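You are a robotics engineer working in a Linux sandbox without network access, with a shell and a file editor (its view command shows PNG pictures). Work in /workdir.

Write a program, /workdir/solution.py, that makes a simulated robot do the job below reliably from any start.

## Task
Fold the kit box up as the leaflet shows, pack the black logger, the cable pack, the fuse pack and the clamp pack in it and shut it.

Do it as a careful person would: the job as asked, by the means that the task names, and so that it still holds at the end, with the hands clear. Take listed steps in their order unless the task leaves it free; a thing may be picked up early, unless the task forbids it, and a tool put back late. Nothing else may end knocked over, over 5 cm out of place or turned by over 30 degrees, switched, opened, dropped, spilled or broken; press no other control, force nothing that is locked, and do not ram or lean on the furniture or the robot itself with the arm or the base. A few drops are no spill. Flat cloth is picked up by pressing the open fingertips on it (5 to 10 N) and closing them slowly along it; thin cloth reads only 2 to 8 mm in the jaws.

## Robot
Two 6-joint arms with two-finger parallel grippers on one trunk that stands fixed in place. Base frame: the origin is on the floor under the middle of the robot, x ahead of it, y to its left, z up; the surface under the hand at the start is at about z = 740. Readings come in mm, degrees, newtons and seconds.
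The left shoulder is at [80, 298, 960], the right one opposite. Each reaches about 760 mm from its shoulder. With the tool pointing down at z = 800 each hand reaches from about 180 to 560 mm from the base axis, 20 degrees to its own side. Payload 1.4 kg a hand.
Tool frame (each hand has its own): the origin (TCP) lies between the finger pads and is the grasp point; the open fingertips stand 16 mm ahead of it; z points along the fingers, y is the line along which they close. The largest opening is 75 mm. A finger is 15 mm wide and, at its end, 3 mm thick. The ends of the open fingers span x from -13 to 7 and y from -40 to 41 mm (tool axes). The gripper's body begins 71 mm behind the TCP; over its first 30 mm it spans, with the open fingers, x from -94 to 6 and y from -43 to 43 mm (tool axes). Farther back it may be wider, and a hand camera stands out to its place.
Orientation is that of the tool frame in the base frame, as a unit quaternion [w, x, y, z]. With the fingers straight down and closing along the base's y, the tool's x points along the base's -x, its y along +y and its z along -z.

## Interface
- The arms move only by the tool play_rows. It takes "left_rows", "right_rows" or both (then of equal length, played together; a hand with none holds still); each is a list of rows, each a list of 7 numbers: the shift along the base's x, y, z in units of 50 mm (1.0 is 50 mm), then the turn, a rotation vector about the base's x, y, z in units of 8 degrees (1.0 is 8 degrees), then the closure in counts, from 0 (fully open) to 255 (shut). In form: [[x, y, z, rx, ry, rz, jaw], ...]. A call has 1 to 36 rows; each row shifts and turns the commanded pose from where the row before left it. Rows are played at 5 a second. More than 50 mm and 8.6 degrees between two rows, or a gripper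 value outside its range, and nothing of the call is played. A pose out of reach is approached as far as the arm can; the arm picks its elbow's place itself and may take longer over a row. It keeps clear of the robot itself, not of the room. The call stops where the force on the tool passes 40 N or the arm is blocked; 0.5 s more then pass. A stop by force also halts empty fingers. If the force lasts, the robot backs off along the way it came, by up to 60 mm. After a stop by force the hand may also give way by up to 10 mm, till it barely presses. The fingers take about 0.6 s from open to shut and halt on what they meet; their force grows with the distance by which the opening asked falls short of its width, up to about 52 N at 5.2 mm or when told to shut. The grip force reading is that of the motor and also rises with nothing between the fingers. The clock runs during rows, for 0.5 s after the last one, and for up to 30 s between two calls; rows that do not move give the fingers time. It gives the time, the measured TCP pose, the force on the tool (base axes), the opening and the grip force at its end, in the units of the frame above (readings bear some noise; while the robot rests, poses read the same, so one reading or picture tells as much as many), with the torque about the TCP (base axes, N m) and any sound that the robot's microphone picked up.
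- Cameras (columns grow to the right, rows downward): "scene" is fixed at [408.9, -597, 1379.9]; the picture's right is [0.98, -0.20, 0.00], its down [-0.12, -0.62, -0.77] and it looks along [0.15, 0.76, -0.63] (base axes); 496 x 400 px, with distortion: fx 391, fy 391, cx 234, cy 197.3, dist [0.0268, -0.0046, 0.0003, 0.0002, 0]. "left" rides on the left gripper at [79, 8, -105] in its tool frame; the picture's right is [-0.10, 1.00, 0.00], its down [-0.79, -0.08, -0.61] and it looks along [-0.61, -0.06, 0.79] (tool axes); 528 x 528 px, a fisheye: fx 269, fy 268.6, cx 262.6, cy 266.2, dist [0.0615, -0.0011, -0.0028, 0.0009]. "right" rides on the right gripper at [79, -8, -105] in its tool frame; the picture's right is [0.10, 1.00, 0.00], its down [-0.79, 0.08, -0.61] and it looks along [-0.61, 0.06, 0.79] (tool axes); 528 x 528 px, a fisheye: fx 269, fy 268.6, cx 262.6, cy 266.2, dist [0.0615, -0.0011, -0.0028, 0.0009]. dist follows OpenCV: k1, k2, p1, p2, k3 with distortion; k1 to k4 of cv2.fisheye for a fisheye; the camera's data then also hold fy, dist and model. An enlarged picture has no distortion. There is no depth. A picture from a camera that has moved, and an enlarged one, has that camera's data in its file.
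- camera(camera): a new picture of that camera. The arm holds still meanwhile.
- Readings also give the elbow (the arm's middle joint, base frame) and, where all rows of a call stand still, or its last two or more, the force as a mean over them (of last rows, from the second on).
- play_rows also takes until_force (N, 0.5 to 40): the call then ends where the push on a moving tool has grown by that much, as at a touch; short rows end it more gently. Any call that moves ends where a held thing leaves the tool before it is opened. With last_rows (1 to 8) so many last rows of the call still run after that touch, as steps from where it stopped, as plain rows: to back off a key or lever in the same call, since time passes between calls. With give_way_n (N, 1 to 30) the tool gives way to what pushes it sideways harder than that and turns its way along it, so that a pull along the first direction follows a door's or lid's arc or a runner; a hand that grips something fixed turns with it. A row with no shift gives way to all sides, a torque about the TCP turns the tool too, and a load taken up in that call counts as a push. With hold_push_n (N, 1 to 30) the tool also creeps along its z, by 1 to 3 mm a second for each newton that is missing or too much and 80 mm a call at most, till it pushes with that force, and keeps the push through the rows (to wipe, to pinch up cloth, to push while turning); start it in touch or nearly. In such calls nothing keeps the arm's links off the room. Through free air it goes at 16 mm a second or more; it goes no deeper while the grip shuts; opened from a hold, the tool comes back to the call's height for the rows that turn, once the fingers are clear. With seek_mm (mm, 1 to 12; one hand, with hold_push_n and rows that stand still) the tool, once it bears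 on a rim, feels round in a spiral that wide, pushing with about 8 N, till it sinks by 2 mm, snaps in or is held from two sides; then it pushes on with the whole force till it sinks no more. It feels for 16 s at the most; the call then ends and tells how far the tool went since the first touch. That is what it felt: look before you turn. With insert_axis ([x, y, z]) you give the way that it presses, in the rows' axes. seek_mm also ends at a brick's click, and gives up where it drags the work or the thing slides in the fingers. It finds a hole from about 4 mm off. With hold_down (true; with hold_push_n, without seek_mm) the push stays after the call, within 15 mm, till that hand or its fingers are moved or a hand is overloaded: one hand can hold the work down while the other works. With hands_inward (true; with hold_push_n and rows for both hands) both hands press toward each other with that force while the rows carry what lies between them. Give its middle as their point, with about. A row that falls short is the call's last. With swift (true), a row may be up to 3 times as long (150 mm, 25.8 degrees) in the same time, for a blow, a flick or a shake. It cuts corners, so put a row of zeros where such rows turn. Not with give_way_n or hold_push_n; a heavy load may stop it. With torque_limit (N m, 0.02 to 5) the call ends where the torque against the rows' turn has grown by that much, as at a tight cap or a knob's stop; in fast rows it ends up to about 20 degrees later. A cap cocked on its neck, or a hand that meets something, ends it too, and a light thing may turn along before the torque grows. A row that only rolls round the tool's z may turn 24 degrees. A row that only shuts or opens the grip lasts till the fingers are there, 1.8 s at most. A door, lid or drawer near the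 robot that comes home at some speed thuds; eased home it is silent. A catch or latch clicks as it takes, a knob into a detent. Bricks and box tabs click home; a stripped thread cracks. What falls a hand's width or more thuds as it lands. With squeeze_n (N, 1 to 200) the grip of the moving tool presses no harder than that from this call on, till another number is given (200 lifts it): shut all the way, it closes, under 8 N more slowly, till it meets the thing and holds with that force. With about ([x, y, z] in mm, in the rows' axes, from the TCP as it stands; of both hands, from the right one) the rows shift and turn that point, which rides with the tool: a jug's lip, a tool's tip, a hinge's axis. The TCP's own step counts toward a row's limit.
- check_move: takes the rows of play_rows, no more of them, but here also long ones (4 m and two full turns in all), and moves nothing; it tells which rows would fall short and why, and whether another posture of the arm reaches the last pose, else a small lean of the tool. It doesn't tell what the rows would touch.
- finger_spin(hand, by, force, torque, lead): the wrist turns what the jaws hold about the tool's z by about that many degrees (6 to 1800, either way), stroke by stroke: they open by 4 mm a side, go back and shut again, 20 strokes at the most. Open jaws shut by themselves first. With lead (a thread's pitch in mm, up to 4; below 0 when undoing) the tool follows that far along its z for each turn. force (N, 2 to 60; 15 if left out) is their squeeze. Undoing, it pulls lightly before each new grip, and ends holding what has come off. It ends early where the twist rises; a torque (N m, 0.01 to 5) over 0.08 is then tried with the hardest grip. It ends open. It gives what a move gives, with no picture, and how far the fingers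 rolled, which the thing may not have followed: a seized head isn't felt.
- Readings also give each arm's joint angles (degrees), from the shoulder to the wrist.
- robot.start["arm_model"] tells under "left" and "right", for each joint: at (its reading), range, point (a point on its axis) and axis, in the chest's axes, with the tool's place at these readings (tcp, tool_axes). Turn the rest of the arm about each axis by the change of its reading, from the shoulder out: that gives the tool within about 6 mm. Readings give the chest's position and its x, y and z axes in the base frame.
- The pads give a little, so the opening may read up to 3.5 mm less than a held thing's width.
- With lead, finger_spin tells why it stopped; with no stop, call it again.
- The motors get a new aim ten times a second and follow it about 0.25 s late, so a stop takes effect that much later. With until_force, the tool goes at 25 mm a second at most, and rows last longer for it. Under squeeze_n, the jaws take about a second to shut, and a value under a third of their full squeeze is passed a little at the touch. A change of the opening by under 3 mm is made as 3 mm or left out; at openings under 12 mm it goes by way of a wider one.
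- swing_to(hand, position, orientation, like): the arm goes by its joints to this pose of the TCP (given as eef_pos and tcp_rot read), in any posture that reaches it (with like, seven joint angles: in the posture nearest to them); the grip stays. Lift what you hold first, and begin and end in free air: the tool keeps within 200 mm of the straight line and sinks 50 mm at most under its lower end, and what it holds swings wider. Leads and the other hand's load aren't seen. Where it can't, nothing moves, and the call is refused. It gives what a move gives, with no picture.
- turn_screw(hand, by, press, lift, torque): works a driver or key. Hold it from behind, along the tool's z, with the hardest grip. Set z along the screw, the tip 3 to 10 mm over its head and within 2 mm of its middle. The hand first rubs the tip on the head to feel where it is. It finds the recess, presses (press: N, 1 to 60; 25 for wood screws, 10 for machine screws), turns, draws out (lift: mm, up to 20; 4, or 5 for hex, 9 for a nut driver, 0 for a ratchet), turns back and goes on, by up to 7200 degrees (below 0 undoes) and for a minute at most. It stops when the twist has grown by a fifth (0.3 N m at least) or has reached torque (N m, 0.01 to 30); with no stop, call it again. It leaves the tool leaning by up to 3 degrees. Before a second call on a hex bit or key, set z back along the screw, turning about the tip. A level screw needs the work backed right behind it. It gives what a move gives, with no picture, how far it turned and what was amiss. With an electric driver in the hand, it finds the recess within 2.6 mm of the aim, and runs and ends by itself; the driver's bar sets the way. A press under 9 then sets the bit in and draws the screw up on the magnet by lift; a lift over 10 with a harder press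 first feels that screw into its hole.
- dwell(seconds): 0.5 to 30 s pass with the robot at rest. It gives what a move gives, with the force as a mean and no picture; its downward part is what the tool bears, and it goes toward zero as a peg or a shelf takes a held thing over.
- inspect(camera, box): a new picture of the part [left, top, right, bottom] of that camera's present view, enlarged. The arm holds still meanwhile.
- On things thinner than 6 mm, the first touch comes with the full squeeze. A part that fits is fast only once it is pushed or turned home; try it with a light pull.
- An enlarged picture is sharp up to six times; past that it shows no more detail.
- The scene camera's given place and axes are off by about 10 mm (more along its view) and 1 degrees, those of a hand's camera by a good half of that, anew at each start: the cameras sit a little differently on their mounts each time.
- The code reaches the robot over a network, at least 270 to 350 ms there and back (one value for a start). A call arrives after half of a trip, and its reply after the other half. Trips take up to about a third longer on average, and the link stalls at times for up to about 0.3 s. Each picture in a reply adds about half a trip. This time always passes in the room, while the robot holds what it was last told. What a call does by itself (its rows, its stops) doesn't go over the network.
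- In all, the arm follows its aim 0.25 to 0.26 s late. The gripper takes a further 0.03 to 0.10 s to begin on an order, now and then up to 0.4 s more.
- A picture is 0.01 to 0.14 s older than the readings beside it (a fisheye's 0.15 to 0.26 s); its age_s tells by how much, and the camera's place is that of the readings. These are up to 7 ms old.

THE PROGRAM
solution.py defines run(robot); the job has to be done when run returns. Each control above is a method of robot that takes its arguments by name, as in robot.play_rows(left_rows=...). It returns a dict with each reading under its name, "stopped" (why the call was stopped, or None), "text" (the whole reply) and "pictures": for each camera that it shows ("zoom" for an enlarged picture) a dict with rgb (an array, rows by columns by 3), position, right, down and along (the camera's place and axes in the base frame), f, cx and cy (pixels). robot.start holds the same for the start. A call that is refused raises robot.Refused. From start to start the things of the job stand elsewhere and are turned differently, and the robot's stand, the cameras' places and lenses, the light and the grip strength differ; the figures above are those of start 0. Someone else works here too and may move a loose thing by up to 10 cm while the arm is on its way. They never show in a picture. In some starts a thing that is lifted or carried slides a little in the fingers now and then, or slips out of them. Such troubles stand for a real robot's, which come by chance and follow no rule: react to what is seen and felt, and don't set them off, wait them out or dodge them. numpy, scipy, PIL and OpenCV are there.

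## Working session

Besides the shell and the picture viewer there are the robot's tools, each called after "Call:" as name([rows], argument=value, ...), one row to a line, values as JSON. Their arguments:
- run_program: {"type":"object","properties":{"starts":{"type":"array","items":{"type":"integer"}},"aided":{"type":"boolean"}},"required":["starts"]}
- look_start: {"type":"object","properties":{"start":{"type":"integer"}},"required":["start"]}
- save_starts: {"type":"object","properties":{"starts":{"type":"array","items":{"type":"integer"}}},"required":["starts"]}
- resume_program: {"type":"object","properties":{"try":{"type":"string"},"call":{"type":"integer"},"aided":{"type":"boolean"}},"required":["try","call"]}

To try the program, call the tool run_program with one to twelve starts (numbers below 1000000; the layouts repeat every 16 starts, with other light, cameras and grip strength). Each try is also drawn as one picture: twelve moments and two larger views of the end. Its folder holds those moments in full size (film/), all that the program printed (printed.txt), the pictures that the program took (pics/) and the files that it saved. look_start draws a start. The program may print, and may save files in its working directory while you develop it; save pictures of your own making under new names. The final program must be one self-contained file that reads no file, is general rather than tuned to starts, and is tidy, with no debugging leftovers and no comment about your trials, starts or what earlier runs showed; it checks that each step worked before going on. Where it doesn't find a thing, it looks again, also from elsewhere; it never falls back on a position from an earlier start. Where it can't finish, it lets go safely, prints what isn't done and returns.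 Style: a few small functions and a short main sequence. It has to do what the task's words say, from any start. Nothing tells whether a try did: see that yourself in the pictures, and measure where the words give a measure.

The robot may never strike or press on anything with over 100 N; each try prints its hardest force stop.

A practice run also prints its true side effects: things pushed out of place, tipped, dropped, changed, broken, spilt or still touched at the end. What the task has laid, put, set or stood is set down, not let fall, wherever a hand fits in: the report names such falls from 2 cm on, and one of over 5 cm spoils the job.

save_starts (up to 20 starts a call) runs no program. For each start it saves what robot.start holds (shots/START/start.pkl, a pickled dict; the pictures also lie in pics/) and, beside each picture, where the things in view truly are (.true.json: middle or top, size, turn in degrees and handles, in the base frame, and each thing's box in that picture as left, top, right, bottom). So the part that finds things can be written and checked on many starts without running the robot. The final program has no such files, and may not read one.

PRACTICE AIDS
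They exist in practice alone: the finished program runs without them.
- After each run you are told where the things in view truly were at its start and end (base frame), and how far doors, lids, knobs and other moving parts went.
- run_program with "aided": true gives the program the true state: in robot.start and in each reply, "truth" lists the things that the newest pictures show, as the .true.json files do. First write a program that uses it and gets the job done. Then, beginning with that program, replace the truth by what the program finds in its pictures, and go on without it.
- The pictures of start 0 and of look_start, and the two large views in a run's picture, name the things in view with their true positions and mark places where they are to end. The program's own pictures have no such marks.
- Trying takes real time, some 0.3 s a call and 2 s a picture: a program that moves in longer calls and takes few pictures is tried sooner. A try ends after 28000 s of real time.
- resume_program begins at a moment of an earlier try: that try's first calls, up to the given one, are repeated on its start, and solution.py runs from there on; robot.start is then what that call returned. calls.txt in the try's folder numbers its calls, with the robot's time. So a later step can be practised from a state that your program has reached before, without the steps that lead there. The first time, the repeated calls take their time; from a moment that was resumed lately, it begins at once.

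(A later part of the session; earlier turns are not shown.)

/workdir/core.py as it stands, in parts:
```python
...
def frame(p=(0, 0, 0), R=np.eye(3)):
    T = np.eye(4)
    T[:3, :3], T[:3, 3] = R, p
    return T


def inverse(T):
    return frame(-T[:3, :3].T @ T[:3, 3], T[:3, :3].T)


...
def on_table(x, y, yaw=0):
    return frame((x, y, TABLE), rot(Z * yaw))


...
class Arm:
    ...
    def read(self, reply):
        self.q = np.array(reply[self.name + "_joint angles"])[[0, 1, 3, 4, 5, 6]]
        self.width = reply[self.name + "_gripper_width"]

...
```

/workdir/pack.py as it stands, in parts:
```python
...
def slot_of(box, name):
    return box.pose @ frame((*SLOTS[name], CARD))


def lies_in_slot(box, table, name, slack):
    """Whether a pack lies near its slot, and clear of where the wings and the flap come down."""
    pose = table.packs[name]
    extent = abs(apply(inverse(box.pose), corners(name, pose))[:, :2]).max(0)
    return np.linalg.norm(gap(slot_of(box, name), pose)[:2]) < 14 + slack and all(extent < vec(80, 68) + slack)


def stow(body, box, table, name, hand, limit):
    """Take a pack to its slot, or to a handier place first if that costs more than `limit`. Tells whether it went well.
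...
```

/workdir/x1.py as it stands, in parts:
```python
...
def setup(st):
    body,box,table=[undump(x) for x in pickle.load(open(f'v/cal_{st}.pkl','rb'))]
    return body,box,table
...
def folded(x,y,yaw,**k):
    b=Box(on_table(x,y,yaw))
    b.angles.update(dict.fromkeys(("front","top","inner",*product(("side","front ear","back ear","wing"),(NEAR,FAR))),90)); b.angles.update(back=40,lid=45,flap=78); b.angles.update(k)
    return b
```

Call:
resume_program(try="runs/111_start1013", call=471, aided=true)

```text
start 1013: the program ran to its end; ended at 1419 s after 27 calls; force stops 0; side effects: none; picture: runs/124_start1013/film.png
truly, at the start (base frame, mm): kit box middle [400.0, 219.0, 741.0], turned -159.0 degrees; black logger middle [360.0, -154.0, 749.0], turned -137.0 degrees; kit box inside top [401.0, 218.0, 743.0], turned -159.0 degrees; cable pack middle [562.0, -183.0, 749.0], turned 24.0 degrees; fuse pack middle [475.0, 432.0, 748.0], turned -168.0 degrees; clamp pack middle [317.0, 485.0, 749.0], turned 112.0 degrees; kit box right back ear middle [331.0, 74.0, 741.0], turned to 0.0 degrees (shut 90.0, open 0.0); kit box right lid wing middle [380.0, -24.0, 741.0], turned to 0.0 degrees (shut 90.0, open 0.0); kit box right front ear middle [252.0, 283.0, 741.0], turned to -0.0 degrees (shut 90.0, open 0.0); kit box right side middle [292.0, 178.0, 741.0], turned to 0.0 degrees (shut 90.0, open 0.0); kit box front wall middle [360.0, 323.0, 741.0], turned to -0.0 degrees (shut 90.0, open 0.0); kit box wall top middle [350.0, 349.0, 741.0], turned to -0.0 degrees (shut 90.0, open 0.0); kit box inner wall middle [340.0, 375.0, 741.0], turned to -0.0 degrees (shut 90.0, open 0.0); kit box lid middle [478.0, 16.0, 741.0], turned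 to 0.0 degrees (shut 90.0, open 0.0); kit box back wall middle [440.0, 115.0, 741.0], turned to -0.0 degrees (shut 90.0, open 0.0); kit box lid flap middle [514.0, -78.0, 741.0], turned to 0.0 degrees (shut 90.0, open 0.0)
truly, at the end (base frame, mm): kit box middle [381.0, 27.0, 741.0], turned -174.0 degrees; kit box inside top [381.0, 25.0, 743.0], turned -174.0 degrees; kit box wall top middle [372.0, 110.0, 791.0], turned to 86.6 degrees (shut 90.0, open 0.0); folded blue t-shirt middle [457.0, -436.0, 769.0], turned -89.0 degrees; kit box right front ear middle [310.0, 103.0, 766.0], turned to 89.6 degrees (shut 90.0, open 0.0); kit box front wall middle [372.0, 113.0, 766.0], turned to 89.4 degrees (shut 90.0, open 0.0); kit box inner wall middle [373.0, 106.0, 767.0], turned to 92.5 degrees (shut 90.0, open 0.0); kit box lid flap middle [373.0, 102.0, 765.0], turned to 85.5 degrees (shut 90.0, open 0.0); folded blue t-shirt middle [474.0, -431.0, 749.0], turned -91.0 degrees; kit box right back ear middle [327.0, -63.0, 766.0], turned to 89.4 degrees (shut 90.0, open 0.0); kit box back wall middle [391.0, -60.0, 766.0], turned to 87.5 degrees (shut 90.0, open 0.0); kit box lid middle [382.0, 20.0, 788.0], turned to 94.2 degrees (shut 90.0, open 0.0); kit box right side middle [290.0, 17.0, 766.0], turned to 89.6 degrees (shut 90.0, open 0.0); kit box right lid wing middle [296.0, 13.0, 769.0], turned to 90.9 degrees (shut 90.0, open 0.0); kit box left lid wing middle [467.0, 32.0, 769.0], turned to 94.1 degrees (shut 90.0, open 0.0); kit box left side middle [472.0, 37.0, 766.0], turned to 89.6 degrees (shut 90.0, open 0.0)
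truly, parts that move: kit box right back ear turns from 90 (shut) to 0 (open) degrees: 0 at the start, 0 to 90.1 on the way, 89.4 at the end; kit box right lid wing turns from 90 (shut) to 0 (open) degrees: 0 at the start, 0 to 91.3 on the way, 90.9 at the end; kit box right front ear turns from 90 (shut) to 0 (open) degrees: -0 at the start, -0 to 89.8 on the way, 89.6 at the end; kit box right side turns from 90 (shut) to 0 (open) degrees: 0 at the start, 0 to 89.7 on the way, 89.6 at the end; kit box front wall turns from 90 (shut) to 0 (open) degrees: -0 at the start, -0 to 90.3 on the way, 89.4 at the end; kit box wall top turns from 90 (shut) to 0 (open) degrees: -0 at the start, -0 to 87.2 on the way, 86.6 at the end; kit box inner wall turns from 90 (shut) to 0 (open) degrees: -0 at the start, -0 to 92.5 on the way, 92.5 at the end; kit box lid turns from 90 (shut) to 0 (open) degrees: 0 at the start, 0 to 94.3 on the way, 94.2 at the end
DONE shut 498
```

```bash
cd /workdir; cat $(ls -dt runs/*|head -1)/log.txt | cut -c1-200; python3 mk.py final && echo BUILT && mkdir -p old/v125 && cp core.py box.py cal.py table.py act.py fold.py pack.py main.py dbg.py solution.py old/v125/; cat > e2.py <<'EOF'
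exec(open('x1.py').read())
# offline check of the changed stow / lies_in_slot
body,box,table=setup(1016)
box=folded(381,60,9); body.allows=lambda *a:True
name='black logger'
for d in (-8,-16):
    table.packs[name]=slot_of(box,name)@frame((d,-3,0))
    print([lies_in_slot(box,table,name,c) for c in range(8)])
    move_pack=lambda body,box,table,hand,g,goal: print('goal',(inverse(box.pose)@goal)[:3,3])
    print(stow(body,box,table,name,'right',30))
table.packs[name]=on_table(400,-250,30); print(stow(body,box,table,name,'right',300))
EOF
python3 e2.py
```

```text
resumed 471 shut
== shut call 473 t1326
474 lower_lid  /(379 26 8) top=/87 back=/90 lid=/61 flap=/82 w-=/91 w+=/94~
481 tuck_flap  /(379 26 8) back=/87 lid=/84 flap=/121
485 press_lid  /(381 27 6) back=/88 lid=/94 flap=/86
493 look  (385 34 8)/(381 27 6)  a98
BUILT
[False, True, True, True, True, True, True, True]Traceback (most recent call last):
  File "/workdir/e2.py", line 10, in <module>
    print(stow(body,box,table,name,'right',30))
          ~~~~^^^^^^^^^^^^^^^^^^^^^^^^^^^^^^^^
  File "<string>", line 1623, in stow
  File "<string>", line 1541, in move_pack
  File "<string>", line 1910, in g
  File "<string>", line 1503, in pick_up
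  File "<string>", line 1408, in fly
  File "<string>", line 1953, in _move
  File "<string>", line 320, in move
  File "<string>", line 302, in play
AttributeError: 'Body' object has no attribute 'robot'
```

```bash
cd /workdir && sed -i 's/^    move_pack=/    import off; off.move_pack=/' e2.py && python3 e2.py; cmp solution.py old/v125/solution.py && grep -c "def experiment" solution.py; tail -30 solution.py
```

```text
[False, True, True, True, True, True, True, True]
goal [-29.  33.   3.]
True
[np.False_, np.False_, np.False_, False, False, False, False, False]
goal [-28.2  34.1   3. ]
True
goal [-37.  30.   3.]
True
0

def shut_box(body, box, table):
    for _ in attempts(5, "the lid would not stay shut"):
        if box.angles["back"] + box.angles["lid"] < 120:
            crease_lid(body, box, table)
            settle_box(body, box, table)
        with recovering(body):
            lower_lid(body, box)
            tuck_flap(body, box)
            press_lid(body, box)
        look(body, box, {"back": (0, 92), "lid": (0, 96), "flap": (20, 92)}, y=30)
        if box.angles["back"] + box.angles["lid"] > 173 and box.angles["flap"] > 45:
            return park(body, "left")


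STAGES = {"laying the blank ready": lay_out, "folding the sides": fold_sides, "turning the ears in": fold_ears,
          "locking the front wall": fold_front, "folding the lid": crease_lid, "packing": fill_box,
          "shutting the box": shut_box}


def run(robot):
    body, to_do = Body(robot), list(STAGES)
    try:
        box, table = survey(body)
        for name, stage in STAGES.items():
            stage(body, box, table)
            to_do.remove(name)
    except (Trouble, robot.Refused) as why:
        withdraw(body)
        print(f"Stopped: {why}. Not done: {', '.join(to_do)}.")
```

Call:
run_program(starts=[2000,2002,2003,2005,2007,2008,2009,2010,2011,2012,2013,2015])

```text
start 2000: the program ran to its end; ended at 1526 s after 557 calls; force stops 0; side effects: none; picture: runs/125_start2000/film.png
truly, at the start (base frame, mm): kit box middle [523.0, 170.0, 741.0], turned -173.0 degrees; black logger middle [376.0, -225.0, 749.0], turned -36.0 degrees; kit box inside top [524.0, 168.0, 743.0], turned -173.0 degrees; cable pack middle [596.0, -217.0, 749.0], turned 20.0 degrees; fuse pack middle [368.0, 373.0, 748.0], turned 26.0 degrees; clamp pack middle [637.0, 454.0, 749.0], turned 5.0 degrees; kit box right front ear middle [395.0, 268.0, 741.0], turned to -0.0 degrees (shut 90.0, open 0.0); kit box right side middle [408.0, 157.0, 741.0], turned to 0.0 degrees (shut 90.0, open 0.0); kit box front wall middle [511.0, 281.0, 741.0], turned to -0.0 degrees (shut 90.0, open 0.0); kit box wall top middle [507.0, 308.0, 741.0], turned to -0.0 degrees (shut 90.0, open 0.0); kit box inner wall middle [504.0, 336.0, 741.0], turned to -0.0 degrees (shut 90.0, open 0.0); kit box right lid wing middle [444.0, -61.0, 741.0], turned to 0.0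 degrees (shut 90.0, open 0.0); kit box right back ear middle [421.0, 47.0, 741.0], turned to 0.0 degrees (shut 90.0, open 0.0); kit box left front ear middle [626.0, 295.0, 741.0], turned to -0.0 degrees (shut 90.0, open 0.0); kit box back wall middle [536.0, 60.0, 741.0], turned to -0.0 degrees (shut 90.0, open 0.0); kit box left side middle [639.0, 184.0, 741.0], turned to 0.0 degrees (shut 90.0, open 0.0)
truly, at the end (base frame, mm): kit box middle [394.0, 25.0, 741.0], turned -171.0 degrees; kit box inside top [394.0, 23.0, 743.0], turned -171.0 degrees; kit box wall top middle [381.0, 107.0, 791.0], turned to 86.6 degrees (shut 90.0, open 0.0); kit box right front ear middle [319.0, 97.0, 766.0], turned to 89.6 degrees (shut 90.0, open 0.0); kit box front wall middle [380.0, 111.0, 766.0], turned to 89.4 degrees (shut 90.0, open 0.0); kit box inner wall middle [382.0, 104.0, 767.0], turned to 92.5 degrees (shut 90.0, open 0.0); kit box lid flap middle [382.0, 100.0, 764.0], turned to 86.4 degrees (shut 90.0, open 0.0); kit box right back ear middle [344.0, -68.0, 766.0], turned to 89.5 degrees (shut 90.0, open 0.0); folded blue t-shirt middle [507.0, -486.0, 769.0], turned -89.0 degrees; kit box back wall middle [408.0, -61.0, 766.0], turned to 88.7 degrees (shut 90.0, open 0.0); folded blue t-shirt middle [524.0, -481.0, 749.0], turned -91.0 degrees; kit box lid middle [395.0, 19.0, 787.0], turned to 93.6 degrees (shut 90.0, open 0.0); kit box right side middle [304.0, 10.0, 766.0], turned to 90.0 degrees (shut 90.0, open 0.0); kit box right lid wing middle [310.0, 8.0, 768.0], turned to 94.0 degrees (shut 90.0, open 0.0); kit box left lid wing middle [479.0, 35.0, 768.0], turned to 94.3 degrees (shut 90.0, open 0.0); kit box left side middle [485.0, 40.0,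 766.0], turned to 89.5 degrees (shut 90.0, open 0.0)
truly, parts that move: kit box right front ear turns from 90 (shut) to 0 (open) degrees: -0 at the start, -2.1 to 164.4 on the way, 89.6 at the end; kit box right side turns from 90 (shut) to 0 (open) degrees: 0 at the start, -0.1 to 136.7 on the way, 90 at the end; kit box front wall turns from 90 (shut) to 0 (open) degrees: -0 at the start, -0.5 to 90.6 on the way, 89.4 at the end; kit box wall top turns from 90 (shut) to 0 (open) degrees: -0 at the start, -0 to 98 on the way, 86.6 at the end; kit box inner wall turns from 90 (shut) to 0 (open) degrees: -0 at the start, -0 to 109.8 on the way, 92.5 at the end; kit box right lid wing turns from 90 (shut) to 0 (open) degrees: 0 at the start, -0.9 to 157.6 on the way, 94 at the end; kit box right back ear turns from 90 (shut) to 0 (open) degrees: 0 at the start, -2.7 to 165.5 on the way, 89.5 at the end; kit box left front ear turns from 90 (shut) to 0 (open) degrees: -0 at the start, -23.6 to 165.2 on the way, 89.6 at the end

start 2002: the program ran to its end; ended at 1552 s after 567 calls; force stops 0; side effects: none; picture: runs/125_start2002/film.png
truly, at the start (base frame, mm): kit box middle [436.0, 92.0, 741.0], turned -161.0 degrees; black logger middle [360.0, -265.0, 749.0], turned 119.0 degrees; kit box inside top [436.0, 91.0, 743.0], turned -161.0 degrees; cable pack middle [669.0, -349.0, 749.0], turned -16.0 degrees; fuse pack middle [467.0, 374.0, 748.0], turned 107.0 degrees; clamp pack middle [586.0, 285.0, 749.0], turned -28.0 degrees; kit box right back ear middle [363.0, -51.0, 741.0], turned to 0.0 degrees (shut 90.0, open 0.0); kit box right lid wing middle [409.0, -151.0, 741.0], turned to 0.0 degrees (shut 90.0, open 0.0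); kit box right side middle [326.0, 54.0, 741.0], turned to 0.0 degrees (shut 90.0, open 0.0); kit box right front ear middle [289.0, 160.0, 741.0], turned to -0.0 degrees (shut 90.0, open 0.0); kit box back wall middle [473.0, -13.0, 741.0], turned to -0.0 degrees (shut 90.0, open 0.0); kit box lid middle [508.0, -112.0, 741.0], turned to 0.0 degrees (shut 90.0, open 0.0); kit box front wall middle [399.0, 197.0, 741.0], turned to -0.0 degrees (shut 90.0, open 0.0); kit box wall top middle [389.0, 224.0, 741.0], turned to -0.0 degrees (shut 90.0, open 0.0); kit box inner wall middle [380.0, 250.0, 741.0], turned to -0.0 degrees (shut 90.0, open 0.0); kit box lid flap middle [542.0, -208.0, 741.0], turned to 0.0 degrees (shut 90.0, open 0.0)
truly, at the end (base frame, mm): kit box middle [383.0, 29.0, 741.0], turned -171.0 degrees; kit box inside top [384.0, 27.0, 743.0], turned -171.0 degrees; kit box wall top middle [370.0, 111.0, 791.0], turned to 87.9 degrees (shut 90.0, open 0.0); kit box front wall middle [370.0, 114.0, 766.0], turned to 89.4 degrees (shut 90.0, open 0.0); kit box inner wall middle [371.0, 107.0, 767.0], turned to 91.3 degrees (shut 90.0, open 0.0); kit box lid flap middle [372.0, 103.0, 767.0], turned to 86.2 degrees (shut 90.0, open 0.0); kit box right back ear middle [333.0, -64.0, 766.0], turned to 89.5 degrees (shut 90.0, open 0.0); kit box back wall middle [397.0, -58.0, 766.0], turned to 87.5 degrees (shut 90.0, open 0.0); kit box lid middle [385.0, 22.0, 789.0], turned to 93.5 degrees (shut 90.0, open 0.0); kit box right side middle [293.0, 14.0, 766.0], turned to 90.5 degrees (shut 90.0, open 0.0); kit box right lid wing middle [300.0, 11.0, 770.0], turned to 94.9 degrees (shut 90.0, open 0.0); folded blue t-shirt middle [457.0, -586.0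, 769.0], turned -89.0 degrees; folded blue t-shirt middle [474.0, -581.0, 749.0], turned -91.0 degrees; kit box left lid wing middle [468.0, 38.0, 770.0], turned to 94.9 degrees (shut 90.0, open 0.0); kit box left side middle [474.0, 43.0, 766.0], turned to 89.6 degrees (shut 90.0, open 0.0)
truly, parts that move: kit box right back ear turns from 90 (shut) to 0 (open) degrees: 0 at the start, -7 to 166 on the way, 89.5 at the end; kit box right lid wing turns from 90 (shut) to 0 (open) degrees: 0 at the start, -1.8 to 159 on the way, 94.9 at the end; kit box right side turns from 90 (shut) to 0 (open) degrees: 0 at the start, -4 to 139.9 on the way, 90.5 at the end; kit box right front ear turns from 90 (shut) to 0 (open) degrees: -0 at the start, -7 to 165.3 on the way, 89.6 at the end; kit box back wall turns from 90 (shut) to 0 (open) degrees: -0 at the start, -1.4 to 90.5 on the way, 87.5 at the end; kit box lid turns from 90 (shut) to 0 (open) degrees: 0 at the start, -0.8 to 93.5 on the way, 93.5 at the end; kit box front wall turns from 90 (shut) to 0 (open) degrees: -0 at the start, -2 to 90.5 on the way, 89.4 at the end; kit box wall top turns from 90 (shut) to 0 (open) degrees: -0 at the start, -0 to 97.8 on the way, 87.9 at the end

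start 2003: the program ran to its end; ended at 1541 s after 571 calls; force stops 0; side effects: none; picture: runs/125_start2003/film.png
truly, at the start (base frame, mm): kit box middle [416.0, 49.0, 741.0], turned 132.0 degrees; black logger middle [327.0, -356.0, 749.0], turned 165.0 degrees; kit box inside top [415.0, 48.0, 743.0], turned 132.0 degrees; cable pack middle [573.0, -333.0, 749.0], turned 0.0 degrees; fuse pack middle [496.0, 299.0, 748.0], turned 165.0 degrees; clamp pack middle [359.0, 284.0, 749.0], turned 56.0 degrees; kit box right side middle [338.0, 136.0, 741.0], turned to 0.0 degrees (shut 90.0, open 0.0); kit box right back ear middle [256.0, 61.0, 741.0], turned to 0.0 degrees (shut 90.0, open 0.0); kit box left lid wing middle [323.0, -177.0, 741.0], turned to 0.0 degrees (shut 90.0, open 0.0); kit box back wall middle [334.0, -25.0, 741.0], turned to -0.0 degrees (shut 90.0, open 0.0); kit box lid middle [255.0, -96.0, 741.0], turned to -0.0 degrees (shut 90.0, open 0.0); kit box right front ear middle [422.0, 211.0, 741.0], turned to -0.0 degrees (shut 90.0, open 0.0); kit box lid flap middle [179.0, -164.0, 741.0], turned to 0.0 degrees (shut 90.0, open 0.0); kit box left back ear middle [412.0, -111.0, 741.0], turned to 0.0 degrees (shut 90.0, open 0.0); kit box front wall middle [499.0, 124.0, 741.0], turned to -0.0 degrees (shut 90.0, open 0.0); kit box right lid wing middle [181.0, -20.0, 741.0], turned to 0.0 degrees (shut 90.0, open 0.0)
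truly, at the end (base frame, mm): kit box middle [375.0, 36.0, 741.0], turned -170.0 degrees; black logger middle [334.0, 58.0, 752.0], turned -169.0 degrees; kit box inside top [375.0, 34.0, 743.0], turned -170.0 degrees; cable pack middle [555.0, -255.0, 749.0], turned -1.0 degrees; fuse pack middle [496.0, 299.0, 748.0], turned 165.0 degrees; clamp pack middle [354.0, 346.0, 749.0], turned 1.0 degrees; kit box lid flap middle [400.0, -111.0, 936.0], turned to 82.8 degrees (shut 90.0, open 0.0); kit box right lid wing middle [312.0, -106.0, 858.0], turned to 93.1 degrees (shut 90.0, open 0.0); kit box lid middle [399.0, -109.0, 850.0], turned to 37.6 degrees (shut 90.0, open 0.0); kit box wall top middle [361.0, 118.0, 791.0], turned to 88.7 degrees (shut 90.0, open 0.0); kit box right front ear middle [300.0, 108.0, 766.0], turned to 89.6 degrees (shut 90.0, open 0.0); kit box front wall middle [361.0, 121.0, 766.0], turned to 89.4 degrees (shut 90.0, open 0.0); kit box inner wall middle [362.0, 114.0, 767.0], turned to 90.4 degrees (shut 90.0, open 0.0); kit box left lid wing middle [480.0, -78.0, 858.0], turned to 95.6 degrees (shut 90.0, open 0.0); kit box right back ear middle [326.0, -57.0, 766.0], turned to 89.3 degrees (shut 90.0, open 0.0); kit box back wall middle [393.0, -69.0, 756.0], turned to 37.4 degrees (shut 90.0, open 0.0)
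truly, parts that move: kit box right side turns from 90 (shut) to 0 (open) degrees: 0 at the start, -0.1 to 138.7 on the way, 89.5 at the end; kit box right back ear turns from 90 (shut) to 0 (open) degrees: 0 at the start, -5 to 165.4 on the way, 89.3 at the end; kit box left lid wing turns from 90 (shut) to 0 (open) degrees: 0 at the start, -1.8 to 159.9 on the way, 95.6 at the end; kit box back wall turns from 90 (shut) to 0 (open) degrees: -0 at the start, -1.2 to 90.5 on the way, 37.4 at the end; kit box lid turns from 90 (shut) to 0 (open) degrees: -0 at the start, -0.7 to 52.1 on the way, 37.6 at the end; kit box right front ear turns from 90 (shut) to 0 (open) degrees: -0 at the start, -4.6 to 165.3 on the way, 89.6 at the end; kit box lid flap turns from 90 (shut) to 0 (open) degrees: 0 at the start, -14.3 to 138.9 on the way, 82.8 at the end; kit box left back ear turns from 90 (shut) to 0 (open) degrees: 0 at the start, -25.3 to 165.8 on the way, 89 at the end
Stopped: the cable pack could not be put in the box. Not done: packing, shutting the box.

start 2005: the program ran to its end; ended at 1351 s after 468 calls; force stops 0; side effects: none; picture: runs/125_start2005/film.png
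truly, at the start (base frame, mm): kit box middle [400.0, 219.0, 741.0], turned -159.0 degrees; black logger middle [360.0, -154.0, 749.0], turned -137.0 degrees; kit box inside top [401.0, 218.0, 743.0], turned -159.0 degrees; cable pack middle [562.0, -183.0, 749.0], turned 24.0 degrees; fuse pack middle [475.0, 432.0, 748.0], turned -168.0 degrees; clamp pack middle [317.0, 485.0, 749.0], turned 112.0 degrees; kit box right back ear middle [331.0, 74.0, 741.0], turned to 0.0 degrees (shut 90.0, open 0.0); kit box right lid wing middle [380.0, -24.0, 741.0], turned to 0.0 degrees (shut 90.0, open 0.0); kit box right front ear middle [252.0, 283.0, 741.0], turned to -0.0 degrees (shut 90.0, open 0.0); kit box right side middle [292.0, 178.0, 741.0], turned to 0.0 degrees (shut 90.0, open 0.0); kit box front wall middle [360.0, 323.0, 741.0], turned to -0.0 degrees (shut 90.0, open 0.0); kit box wall top middle [350.0, 349.0, 741.0], turned to -0.0 degrees (shut 90.0, open 0.0); kit box inner wall middle [340.0, 375.0, 741.0], turned to -0.0 degrees (shut 90.0, open 0.0); kit box back wall middle [440.0, 115.0, 741.0], turned to -0.0 degrees (shut 90.0, open 0.0); kit box lid middle [478.0, 16.0, 741.0], turned to 0.0 degrees (shut 90.0, open 0.0); kit box left front ear middle [468.0, 366.0, 741.0], turned to -0.0 degrees (shut 90.0, open 0.0)
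truly, at the end (base frame, mm): kit box middle [382.0, 25.0, 741.0], turned -172.0 degrees; kit box inside top [382.0, 24.0, 743.0], turned -172.0 degrees; kit box wall top middle [370.0, 108.0, 791.0], turned to 86.9 degrees (shut 90.0, open 0.0); folded blue t-shirt middle [457.0, -436.0, 769.0], turned -89.0 degrees; kit box front wall middle [369.0, 111.0, 766.0], turned to 89.4 degrees (shut 90.0, open 0.0); kit box inner wall middle [370.0, 104.0, 767.0], turned to 92.2 degrees (shut 90.0, open 0.0); kit box lid flap middle [371.0, 100.0, 765.0], turned to 85.4 degrees (shut 90.0, open 0.0); folded blue t-shirt middle [474.0, -431.0, 749.0], turned -91.0 degrees; kit box right back ear middle [330.0, -66.0, 766.0], turned to 89.4 degrees (shut 90.0, open 0.0); kit box back wall middle [394.0, -62.0, 766.0], turned to 87.5 degrees (shut 90.0, open 0.0); kit box lid middle [383.0, 18.0, 788.0], turned to 94.3 degrees (shut 90.0, open 0.0); kit box right side middle [291.0, 12.0, 766.0], turned to 89.9 degrees (shut 90.0, open 0.0); kit box right lid wing middle [297.0, 9.0, 769.0], turned to 92.9 degrees (shut 90.0, open 0.0); kit box left side middle [472.0, 38.0, 766.0], turned to 89.6 degrees (shut 90.0, open 0.0); kit box left lid wing middle [468.0, 33.0, 769.0], turned to 91.0 degrees (shut 90.0, open 0.0)
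truly, parts that move: kit box right back ear turns from 90 (shut) to 0 (open) degrees: 0 at the start, -6 to 165.8 on the way, 89.4 at the end; kit box right lid wing turns from 90 (shut) to 0 (open) degrees: 0 at the start, -1.4 to 156.4 on the way, 92.9 at the end; kit box right front ear turns from 90 (shut) to 0 (open) degrees: -0 at the start, -5.7 to 164.5 on the way, 89.6 at the end; kit box right side turns from 90 (shut) to 0 (open) degrees: 0 at the start, 0 to 139.3 on the way, 89.9 at the end; kit box front wall turns from 90 (shut) to 0 (open) degrees: -0 at the start, -7.3 to 90.6 on the way, 89.4 at the end; kit box wall top turns from 90 (shut) to 0 (open) degrees: -0 at the start, -0 to 97.9 on the way, 86.9 at the end; kit box inner wall turns from 90 (shut) to 0 (open) degrees: -0 at the start, -0 to 110.8 on the way, 92.2 at the end; kit box back wall turns from 90 (shut) to 0 (open) degrees: -0 at the start, -0.9 to 90.5 on the way, 87.5 at the end

start 2007: the program ran to its end; ended at 1531 s after 596 calls; force stops 0; side effects: none; picture: runs/125_start2007/film.png
truly, at the start (base frame, mm): kit box middle [420.0, 97.0, 741.0], turned 148.0 degrees; black logger middle [368.0, -262.0, 749.0], turned -9.0 degrees; kit box inside top [419.0, 96.0, 743.0], turned 148.0 degrees; cable pack middle [264.0, -296.0, 749.0], turned -1.0 degrees; fuse pack middle [284.0, 385.0, 748.0], turned -162.0 degrees; clamp pack middle [298.0, 290.0, 749.0], turned 3.0 degrees; kit box lid middle [305.0, -87.0, 741.0], turned to 0.0 degrees (shut 90.0, open 0.0); kit box right side middle [321.0, 158.0, 741.0], turned to 0.0 degrees (shut 90.0, open 0.0); kit box right lid wing middle [213.0, -34.0, 741.0], turned to 0.0 degrees (shut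 90.0, open 0.0); kit box right front ear middle [380.0, 254.0, 741.0], turned to -0.0 degrees (shut 90.0, open 0.0); kit box back wall middle [361.0, 3.0, 741.0], turned to -0.0 degrees (shut 90.0, open 0.0); kit box lid flap middle [251.0, -174.0, 741.0], turned to 0.0 degrees (shut 90.0, open 0.0); kit box right back ear middle [263.0, 64.0, 741.0], turned to 0.0 degrees (shut 90.0, open 0.0); kit box front wall middle [478.0, 192.0, 741.0], turned to -0.0 degrees (shut 90.0, open 0.0); kit box left lid wing middle [393.0, -146.0, 741.0], turned to 0.0 degrees (shut 90.0, open 0.0); kit box wall top middle [493.0, 215.0, 741.0], turned to -0.0 degrees (shut 90.0, open 0.0)
truly, at the end (base frame, mm): kit box middle [382.0, 47.0, 741.0], turned -167.0 degrees; kit box inside top [382.0, 45.0, 743.0], turned -167.0 degrees; kit box wall top middle [363.0, 128.0, 790.0], turned to 91.0 degrees (shut 90.0, open 0.0); kit box front wall middle [362.0, 131.0, 766.0], turned to 89.4 degrees (shut 90.0, open 0.0); kit box inner wall middle [363.0, 124.0, 766.0], turned to 88.1 degrees (shut 90.0, open 0.0); kit box lid flap middle [364.0, 120.0, 764.0], turned to 85.0 degrees (shut 90.0, open 0.0); folded blue t-shirt middle [406.0, -538.0, 769.0], turned -89.0 degrees; kit box back wall middle [402.0, -39.0, 766.0], turned to 87.6 degrees (shut 90.0, open 0.0); folded blue t-shirt middle [423.0, -532.0, 749.0], turned -91.0 degrees; kit box lid middle [383.0, 40.0, 787.0], turned to 94.7 degrees (shut 90.0, open 0.0); kit box right side middle [293.0, 26.0, 766.0], turned to 90.8 degrees (shut 90.0, open 0.0); kit box right lid wing middle [299.0, 23.0, 768.0], turned to 93.4 degrees (shut 90.0, open 0.0); kit box left side middle [471.0, 68.0, 766.0], turned to 89.6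 degrees (shut 90.0, open 0.0); kit box left lid wing middle [467.0, 62.0, 768.0], turned to 90.3 degrees (shut 90.0, open 0.0)
truly, parts that move: kit box lid turns from 90 (shut) to 0 (open) degrees: 0 at the start, -0.8 to 94.7 on the way, 94.7 at the end; kit box right side turns from 90 (shut) to 0 (open) degrees: 0 at the start, 0 to 141 on the way, 90.8 at the end; kit box right lid wing turns from 90 (shut) to 0 (open) degrees: 0 at the start, -1.5 to 157.1 on the way, 93.4 at the end; kit box right front ear turns from 90 (shut) to 0 (open) degrees: -0 at the start, -8.5 to 165.5 on the way, 89.6 at the end; kit box back wall turns from 90 (shut) to 0 (open) degrees: -0 at the start, -1.2 to 90.5 on the way, 87.6 at the end; kit box lid flap turns from 90 (shut) to 0 (open) degrees: 0 at the start, -13.3 to 138.3 on the way, 85 at the end; kit box right back ear turns from 90 (shut) to 0 (open) degrees: 0 at the start, -8.5 to 166.8 on the way, 89.5 at the end; kit box front wall turns from 90 (shut) to 0 (open) degrees: -0 at the start, -1.5 to 90.6 on the way, 89.4 at the end

start 2008: the program ran to its end; ended at 1444 s after 503 calls; force stops 0; side effects: none; picture: runs/125_start2008/film.png
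truly, at the start (base frame, mm): kit box middle [458.0, 143.0, 741.0], turned 174.0 degrees; black logger middle [324.0, -292.0, 749.0], turned -65.0 degrees; kit box inside top [457.0, 141.0, 743.0], turned 174.0 degrees; cable pack middle [586.0, -237.0, 749.0], turned -127.0 degrees; fuse pack middle [287.0, 111.0, 748.0], turned 69.0 degrees; clamp pack middle [430.0, 415.0, 749.0], turned 179.0 degrees; kit box right front ear middle [354.0, 267.0, 741.0], turned to -0.0 degrees (shut 90.0, open 0.0); kit box right side middle [342.0, 155.0, 741.0], turned to 0.0 degrees (shut 90.0, open 0.0); kit box right lid wing middle [328.0, -65.0, 741.0], turned to 0.0 degrees (shut 90.0, open 0.0); kit box front wall middle [470.0, 253.0, 741.0], turned to -0.0 degrees (shut 90.0, open 0.0); kit box wall top middle [473.0, 281.0, 741.0], turned to -0.0 degrees (shut 90.0, open 0.0); kit box lid flap middle [423.0, -174.0, 741.0], turned to 0.0 degrees (shut 90.0, open 0.0); kit box lid middle [434.0, -73.0, 741.0], turned to 0.0 degrees (shut 90.0, open 0.0); kit box inner wall middle [476.0, 308.0, 741.0], turned to -0.0 degrees (shut 90.0, open 0.0); kit box right back ear middle [330.0, 45.0, 741.0], turned to 0.0 degrees (shut 90.0, open 0.0); kit box back wall middle [445.0, 32.0, 741.0], turned to -0.0 degrees (shut 90.0, open 0.0)
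truly, at the end (base frame, mm): kit box middle [378.0, 30.0, 741.0], turned -172.0 degrees; kit box inside top [378.0, 29.0, 743.0], turned -172.0 degrees; kit box wall top middle [366.0, 113.0, 791.0], turned to 87.3 degrees (shut 90.0, open 0.0); kit box right front ear middle [304.0, 104.0, 766.0], turned to 89.6 degrees (shut 90.0, open 0.0); kit box front wall middle [366.0, 116.0, 766.0], turned to 89.4 degrees (shut 90.0, open 0.0); kit box inner wall middle [367.0, 109.0, 767.0], turned to 91.8 degrees (shut 90.0, open 0.0); kit box lid flap middle [367.0, 105.0, 767.0], turned to 86.1 degrees (shut 90.0, open 0.0); kit box right back ear middle [326.0, -61.0, 766.0], turned to 89.4 degrees (shut 90.0, open 0.0); kit box back wall middle [390.0, -56.0, 766.0], turned to 87.5 degrees (shut 90.0, open 0.0); folded blue t-shirt middle [457.0, -536.0, 769.0], turned -89.0 degrees; folded blue t-shirt middle [474.0, -531.0, 749.0], turned -91.0 degrees; kit box lid middle [379.0, 23.0, 789.0], turned to 93.6 degrees (shut 90.0, open 0.0); kit box right side middle [287.0, 18.0, 766.0], turned to 89.6 degrees (shut 90.0, open 0.0); kit box right lid wing middle [294.0, 14.0, 770.0], turned to 95.4 degrees (shut 90.0, open 0.0); kit box left lid wing middle [463.0, 38.0, 770.0], turned to 95.3 degrees (shut 90.0, open 0.0); kit box left side middle [468.0, 43.0, 766.0], turned to 89.6 degrees (shut 90.0, open 0.0)
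truly, parts that move: kit box right front ear turns from 90 (shut) to 0 (open) degrees: -0 at the start, -4.7 to 165.5 on the way, 89.6 at the end; kit box right side turns from 90 (shut) to 0 (open) degrees: 0 at the start, -0.1 to 138.5 on the way, 89.6 at the end; kit box right lid wing turns from 90 (shut) to 0 (open) degrees: 0 at the start, -2.2 to 160.1 on the way, 95.4 at the end; kit box front wall turns from 90 (shut) to 0 (open) degrees: -0 at the start, -0.2 to 90.6 on the way, 89.4 at the end; kit box wall top turns from 90 (shut) to 0 (open) degrees: -0 at the start, -0 to 97.1 on the way, 87.3 at the end; kit box lid flap turns from 90 (shut) to 0 (open) degrees: 0 at the start, -14.3 to 138.4 on the way, 86.1 at the end; kit box lid turns from 90 (shut) to 0 (open) degrees: 0 at the start, -0.7 to 93.7 on the way, 93.6 at the end; kit box inner wall turns from 90 (shut) to 0 (open) degrees: -0 at the start, -0 to 108.9 on the way, 91.8 at the end

start 2009: the program ran to its end; ended at 1391 s after 523 calls; force stops 0; side effects: none; picture: runs/125_start2009/film.png
truly, at the start (base frame, mm): kit box middle [353.0, 188.0, 741.0], turned 173.0 degrees; black logger middle [377.0, -212.0, 749.0], turned -164.0 degrees; kit box inside top [352.0, 186.0, 743.0], turned 173.0 degrees; cable pack middle [495.0, -160.0, 749.0], turned 111.0 degrees; fuse pack middle [430.0, 445.0, 748.0], turned -4.0 degrees; clamp pack middle [474.0, 512.0, 749.0], turned -1.0 degrees; kit box front wall middle [366.0, 298.0, 741.0], turned to -0.0 degrees (shut 90.0, open 0.0); kit box wall top middle [369.0, 326.0, 741.0], turned to -0.0 degrees (shut 90.0, open 0.0); kit box right lid wing middle [221.0, -19.0, 741.0], turned to 0.0 degrees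 (shut 90.0, open 0.0); kit box lid middle [327.0, -28.0, 741.0], turned to 0.0 degrees (shut 90.0, open 0.0); kit box inner wall middle [372.0, 353.0, 741.0], turned to -0.0 degrees (shut 90.0, open 0.0); kit box right front ear middle [251.0, 313.0, 741.0], turned to -0.0 degrees (shut 90.0, open 0.0); kit box right back ear middle [224.0, 91.0, 741.0], turned to 0.0 degrees (shut 90.0, open 0.0); kit box back wall middle [339.0, 77.0, 741.0], turned to -0.0 degrees (shut 90.0, open 0.0); kit box lid flap middle [315.0, -129.0, 741.0], turned to 0.0 degrees (shut 90.0, open 0.0); kit box left front ear middle [481.0, 286.0, 741.0], turned to -0.0 degrees (shut 90.0, open 0.0)
truly, at the end (base frame, mm): kit box middle [379.0, 35.0, 741.0], turned -171.0 degrees; kit box inside top [379.0, 33.0, 743.0], turned -171.0 degrees; folded blue t-shirt middle [407.0, -436.0, 769.0], turned -89.0 degrees; folded blue t-shirt middle [424.0, -431.0, 749.0], turned -91.0 degrees; kit box wall top middle [365.0, 117.0, 791.0], turned to 88.5 degrees (shut 90.0, open 0.0); kit box right front ear middle [304.0, 107.0, 766.0], turned to 89.6 degrees (shut 90.0, open 0.0); kit box front wall middle [365.0, 120.0, 766.0], turned to 89.4 degrees (shut 90.0, open 0.0); kit box inner wall middle [366.0, 113.0, 767.0], turned to 90.6 degrees (shut 90.0, open 0.0); kit box lid flap middle [366.0, 109.0, 764.0], turned to 85.5 degrees (shut 90.0, open 0.0); kit box right back ear middle [329.0, -58.0, 766.0], turned to 89.4 degrees (shut 90.0, open 0.0); kit box back wall middle [393.0, -52.0, 766.0], turned to 87.9 degrees (shut 90.0, open 0.0); kit box lid middle [380.0, 28.0, 787.0], turned to 94.3 degrees (shut 90.0, open 0.0); kit box right side middle [288.0, 20.0, 766.0], turned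 to 89.6 degrees (shut 90.0, open 0.0); kit box right lid wing middle [294.0, 16.0, 768.0], turned to 91.0 degrees (shut 90.0, open 0.0); kit box left side middle [469.0, 50.0, 766.0], turned to 89.6 degrees (shut 90.0, open 0.0); kit box left lid wing middle [464.0, 45.0, 768.0], turned to 92.2 degrees (shut 90.0, open 0.0)
truly, parts that move: kit box front wall turns from 90 (shut) to 0 (open) degrees: -0 at the start, -5.7 to 90.6 on the way, 89.4 at the end; kit box wall top turns from 90 (shut) to 0 (open) degrees: -0 at the start, -0 to 98.1 on the way, 88.5 at the end; kit box right lid wing turns from 90 (shut) to 0 (open) degrees: 0 at the start, -2.2 to 153.3 on the way, 91 at the end; kit box lid turns from 90 (shut) to 0 (open) degrees: 0 at the start, -0.8 to 94.3 on the way, 94.3 at the end; kit box inner wall turns from 90 (shut) to 0 (open) degrees: -0 at the start, -0 to 104.2 on the way, 90.6 at the end; kit box right front ear turns from 90 (shut) to 0 (open) degrees: -0 at the start, -4.2 to 165.4 on the way, 89.6 at the end; kit box right back ear turns from 90 (shut) to 0 (open) degrees: 0 at the start, -4.7 to 164.7 on the way, 89.4 at the end; kit box back wall turns from 90 (shut) to 0 (open) degrees: -0 at the start, -2.8 to 90.5 on the way, 87.9 at the end

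start 2010: the program ran to its end; ended at 1436 s after 509 calls; force stops 0; side effects: none; picture: runs/125_start2010/film.png
truly, at the start (base frame, mm): kit box middle [409.0, 162.0, 741.0], turned 168.0 degrees; black logger middle [235.0, -199.0, 749.0], turned 14.0 degrees; kit box inside top [409.0, 161.0, 743.0], turned 168.0 degrees; cable pack middle [545.0, -220.0, 749.0], turned 177.0 degrees; fuse pack middle [255.0, 391.0, 748.0], turned 160.0 degrees; clamp pack middle [415.0, 453.0, 749.0], turned 151.0 degrees; kit box right lid wing middle [259.0, -31.0, 741.0], turned to 0.0 degrees (shut 90.0, open 0.0); kit box lid middle [363.0, -50.0, 741.0], turned to 0.0 degrees (shut 90.0, open 0.0); kit box right back ear middle [272.0, 78.0, 741.0], turned to 0.0 degrees (shut 90.0, open 0.0); kit box back wall middle [386.0, 54.0, 741.0], turned to -0.0 degrees (shut 90.0, open 0.0); kit box lid flap middle [342.0, -149.0, 741.0], turned to 0.0 degrees (shut 90.0, open 0.0); kit box right front ear middle [319.0, 297.0, 741.0], turned to -0.0 degrees (shut 90.0, open 0.0); kit box front wall middle [432.0, 271.0, 741.0], turned to -0.0 degrees (shut 90.0, open 0.0); kit box wall top middle [438.0, 298.0, 741.0], turned to -0.0 degrees (shut 90.0, open 0.0); kit box inner wall middle [444.0, 325.0, 741.0], turned to -0.0 degrees (shut 90.0, open 0.0); kit box right side middle [295.0, 187.0, 741.0], turned to 0.0 degrees (shut 90.0, open 0.0)
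truly, at the end (base frame, mm): kit box middle [387.0, 27.0, 741.0], turned -173.0 degrees; kit box inside top [387.0, 26.0, 743.0], turned -173.0 degrees; folded blue t-shirt middle [357.0, -486.0, 769.0], turned -89.0 degrees; kit box wall top middle [377.0, 110.0, 791.0], turned to 87.5 degrees (shut 90.0, open 0.0); folded blue t-shirt middle [374.0, -481.0, 749.0], turned -91.0 degrees; kit box front wall middle [377.0, 114.0, 766.0], turned to 89.4 degrees (shut 90.0, open 0.0); kit box inner wall middle [378.0, 107.0, 767.0], turned to 91.6 degrees (shut 90.0, open 0.0); kit box lid flap middle [378.0, 102.0, 766.0], turned to 85.6 degrees (shut 90.0, open 0.0); kit box right back ear middle [334.0, -63.0, 766.0], turned to 89.5 degrees (shut 90.0, open 0.0); kit box back wall middle [397.0, -60.0, 766.0], turned to 87.5 degrees (shut 90.0, open 0.0); kit box lid middle [388.0, 20.0, 788.0], turned to 94.1 degrees (shut 90.0, open 0.0); kit box right side middle [297.0, 17.0, 766.0], turned to 90.7 degrees (shut 90.0, open 0.0); kit box right lid wing middle [302.0, 13.0, 769.0], turned to 93.3 degrees (shut 90.0, open 0.0); kit box left lid wing middle [472.0, 33.0, 769.0], turned to 95.1 degrees (shut 90.0, open 0.0); kit box left side middle [478.0, 38.0, 766.0], turned to 89.6 degrees (shut 90.0, open 0.0)
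truly, parts that move: kit box right lid wing turns from 90 (shut) to 0 (open) degrees: 0 at the start, -1.6 to 156.4 on the way, 93.3 at the end; kit box lid turns from 90 (shut) to 0 (open) degrees: 0 at the start, -0.8 to 94.1 on the way, 94.1 at the end; kit box right back ear turns from 90 (shut) to 0 (open) degrees: 0 at the start, -4 to 165.6 on the way, 89.5 at the end; kit box back wall turns from 90 (shut) to 0 (open) degrees: -0 at the start, -1.9 to 90.5 on the way, 87.5 at the end; kit box lid flap turns from 90 (shut) to 0 (open) degrees: 0 at the start, -15.7 to 138 on the way, 85.6 at the end; kit box right front ear turns from 90 (shut) to 0 (open) degrees: -0 at the start, -3.5 to 165.4 on the way, 89.6 at the end; kit box front wall turns from 90 (shut) to 0 (open) degrees: -0 at the start, -0.6 to 90.5 on the way, 89.4 at the end; kit box wall top turns from 90 (shut) to 0 (open) degrees: -0 at the start, -0 to 97.9 on the way, 87.5 at the end

start 2011: the program ran to its end; ended at 1445 s after 522 calls; force stops 0; side effects: none; picture: runs/125_start2011/film.png
truly, at the start (base frame, mm): kit box middle [473.0, 58.0, 741.0], turned 171.0 degrees; black logger middle [418.0, -344.0, 749.0], turned 47.0 degrees; kit box inside top [473.0, 57.0, 743.0], turned 171.0 degrees; cable pack middle [549.0, -354.0, 749.0], turned 173.0 degrees; fuse pack middle [401.0, 353.0, 748.0], turned 62.0 degrees; clamp pack middle [647.0, 337.0, 749.0], turned -83.0 degrees; kit box right lid wing middle [334.0, -143.0, 741.0], turned to 0.0 degrees (shut 90.0, open 0.0); kit box right back ear middle [341.0, -33.0, 741.0], turned to 0.0 degrees (shut 90.0, open 0.0); kit box right side middle [358.0, 77.0, 741.0], turned to 0.0 degrees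 (shut 90.0, open 0.0); kit box right front ear middle [376.0, 188.0, 741.0], turned to -0.0 degrees (shut 90.0, open 0.0); kit box lid middle [439.0, -156.0, 741.0], turned to 0.0 degrees (shut 90.0, open 0.0); kit box back wall middle [456.0, -51.0, 741.0], turned to -0.0 degrees (shut 90.0, open 0.0); kit box lid flap middle [423.0, -256.0, 741.0], turned to 0.0 degrees (shut 90.0, open 0.0); kit box front wall middle [491.0, 168.0, 741.0], turned to -0.0 degrees (shut 90.0, open 0.0); kit box wall top middle [495.0, 196.0, 741.0], turned to -0.0 degrees (shut 90.0, open 0.0); kit box inner wall middle [499.0, 223.0, 741.0], turned to -0.0 degrees (shut 90.0, open 0.0)
truly, at the end (base frame, mm): kit box middle [377.0, 39.0, 741.0], turned -171.0 degrees; kit box inside top [377.0, 37.0, 743.0], turned -171.0 degrees; kit box wall top middle [364.0, 121.0, 791.0], turned to 86.8 degrees (shut 90.0, open 0.0); kit box front wall middle [363.0, 124.0, 766.0], turned to 89.4 degrees (shut 90.0, open 0.0); kit box inner wall middle [364.0, 117.0, 767.0], turned to 92.3 degrees (shut 90.0, open 0.0); kit box lid flap middle [365.0, 113.0, 764.0], turned to 85.1 degrees (shut 90.0, open 0.0); kit box right back ear middle [326.0, -54.0, 766.0], turned to 89.4 degrees (shut 90.0, open 0.0); kit box back wall middle [390.0, -48.0, 766.0], turned to 87.6 degrees (shut 90.0, open 0.0); kit box lid middle [378.0, 32.0, 787.0], turned to 94.6 degrees (shut 90.0, open 0.0); kit box right side middle [286.0, 25.0, 766.0], turned to 90.0 degrees (shut 90.0, open 0.0); kit box right lid wing middle [292.0, 21.0, 768.0], turned to 93.4 degrees (shut 90.0, open 0.0); kit box left side middle [467.0, 52.0, 766.0], turned to 89.7 degrees (shut 90.0, open 0.0); kit box left lid wing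 middle [462.0, 47.0, 768.0], turned to 93.3 degrees (shut 90.0, open 0.0); folded blue t-shirt middle [507.0, -586.0, 769.0], turned -89.0 degrees; folded blue t-shirt middle [524.0, -581.0, 749.0], turned -91.0 degrees
truly, parts that move: kit box right lid wing turns from 90 (shut) to 0 (open) degrees: 0 at the start, -2.6 to 156.9 on the way, 93.4 at the end; kit box right back ear turns from 90 (shut) to 0 (open) degrees: 0 at the start, -7.2 to 164.5 on the way, 89.4 at the end; kit box right side turns from 90 (shut) to 0 (open) degrees: 0 at the start, -0.1 to 140.2 on the way, 90 at the end; kit box right front ear turns from 90 (shut) to 0 (open) degrees: -0 at the start, -7.1 to 165.3 on the way, 89.6 at the end; kit box lid turns from 90 (shut) to 0 (open) degrees: 0 at the start, -0.7 to 94.6 on the way, 94.6 at the end; kit box back wall turns from 90 (shut) to 0 (open) degrees: -0 at the start, -3.4 to 90.5 on the way, 87.6 at the end; kit box lid flap turns from 90 (shut) to 0 (open) degrees: 0 at the start, -13.7 to 139.2 on the way, 85.1 at the end; kit box front wall turns from 90 (shut) to 0 (open) degrees: -0 at the start, -0.4 to 90.5 on the way, 89.4 at the end

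start 2012: the program ran to its end; ended at 1366 s after 502 calls; force stops 0; side effects: none; picture: runs/125_start2012/film.png
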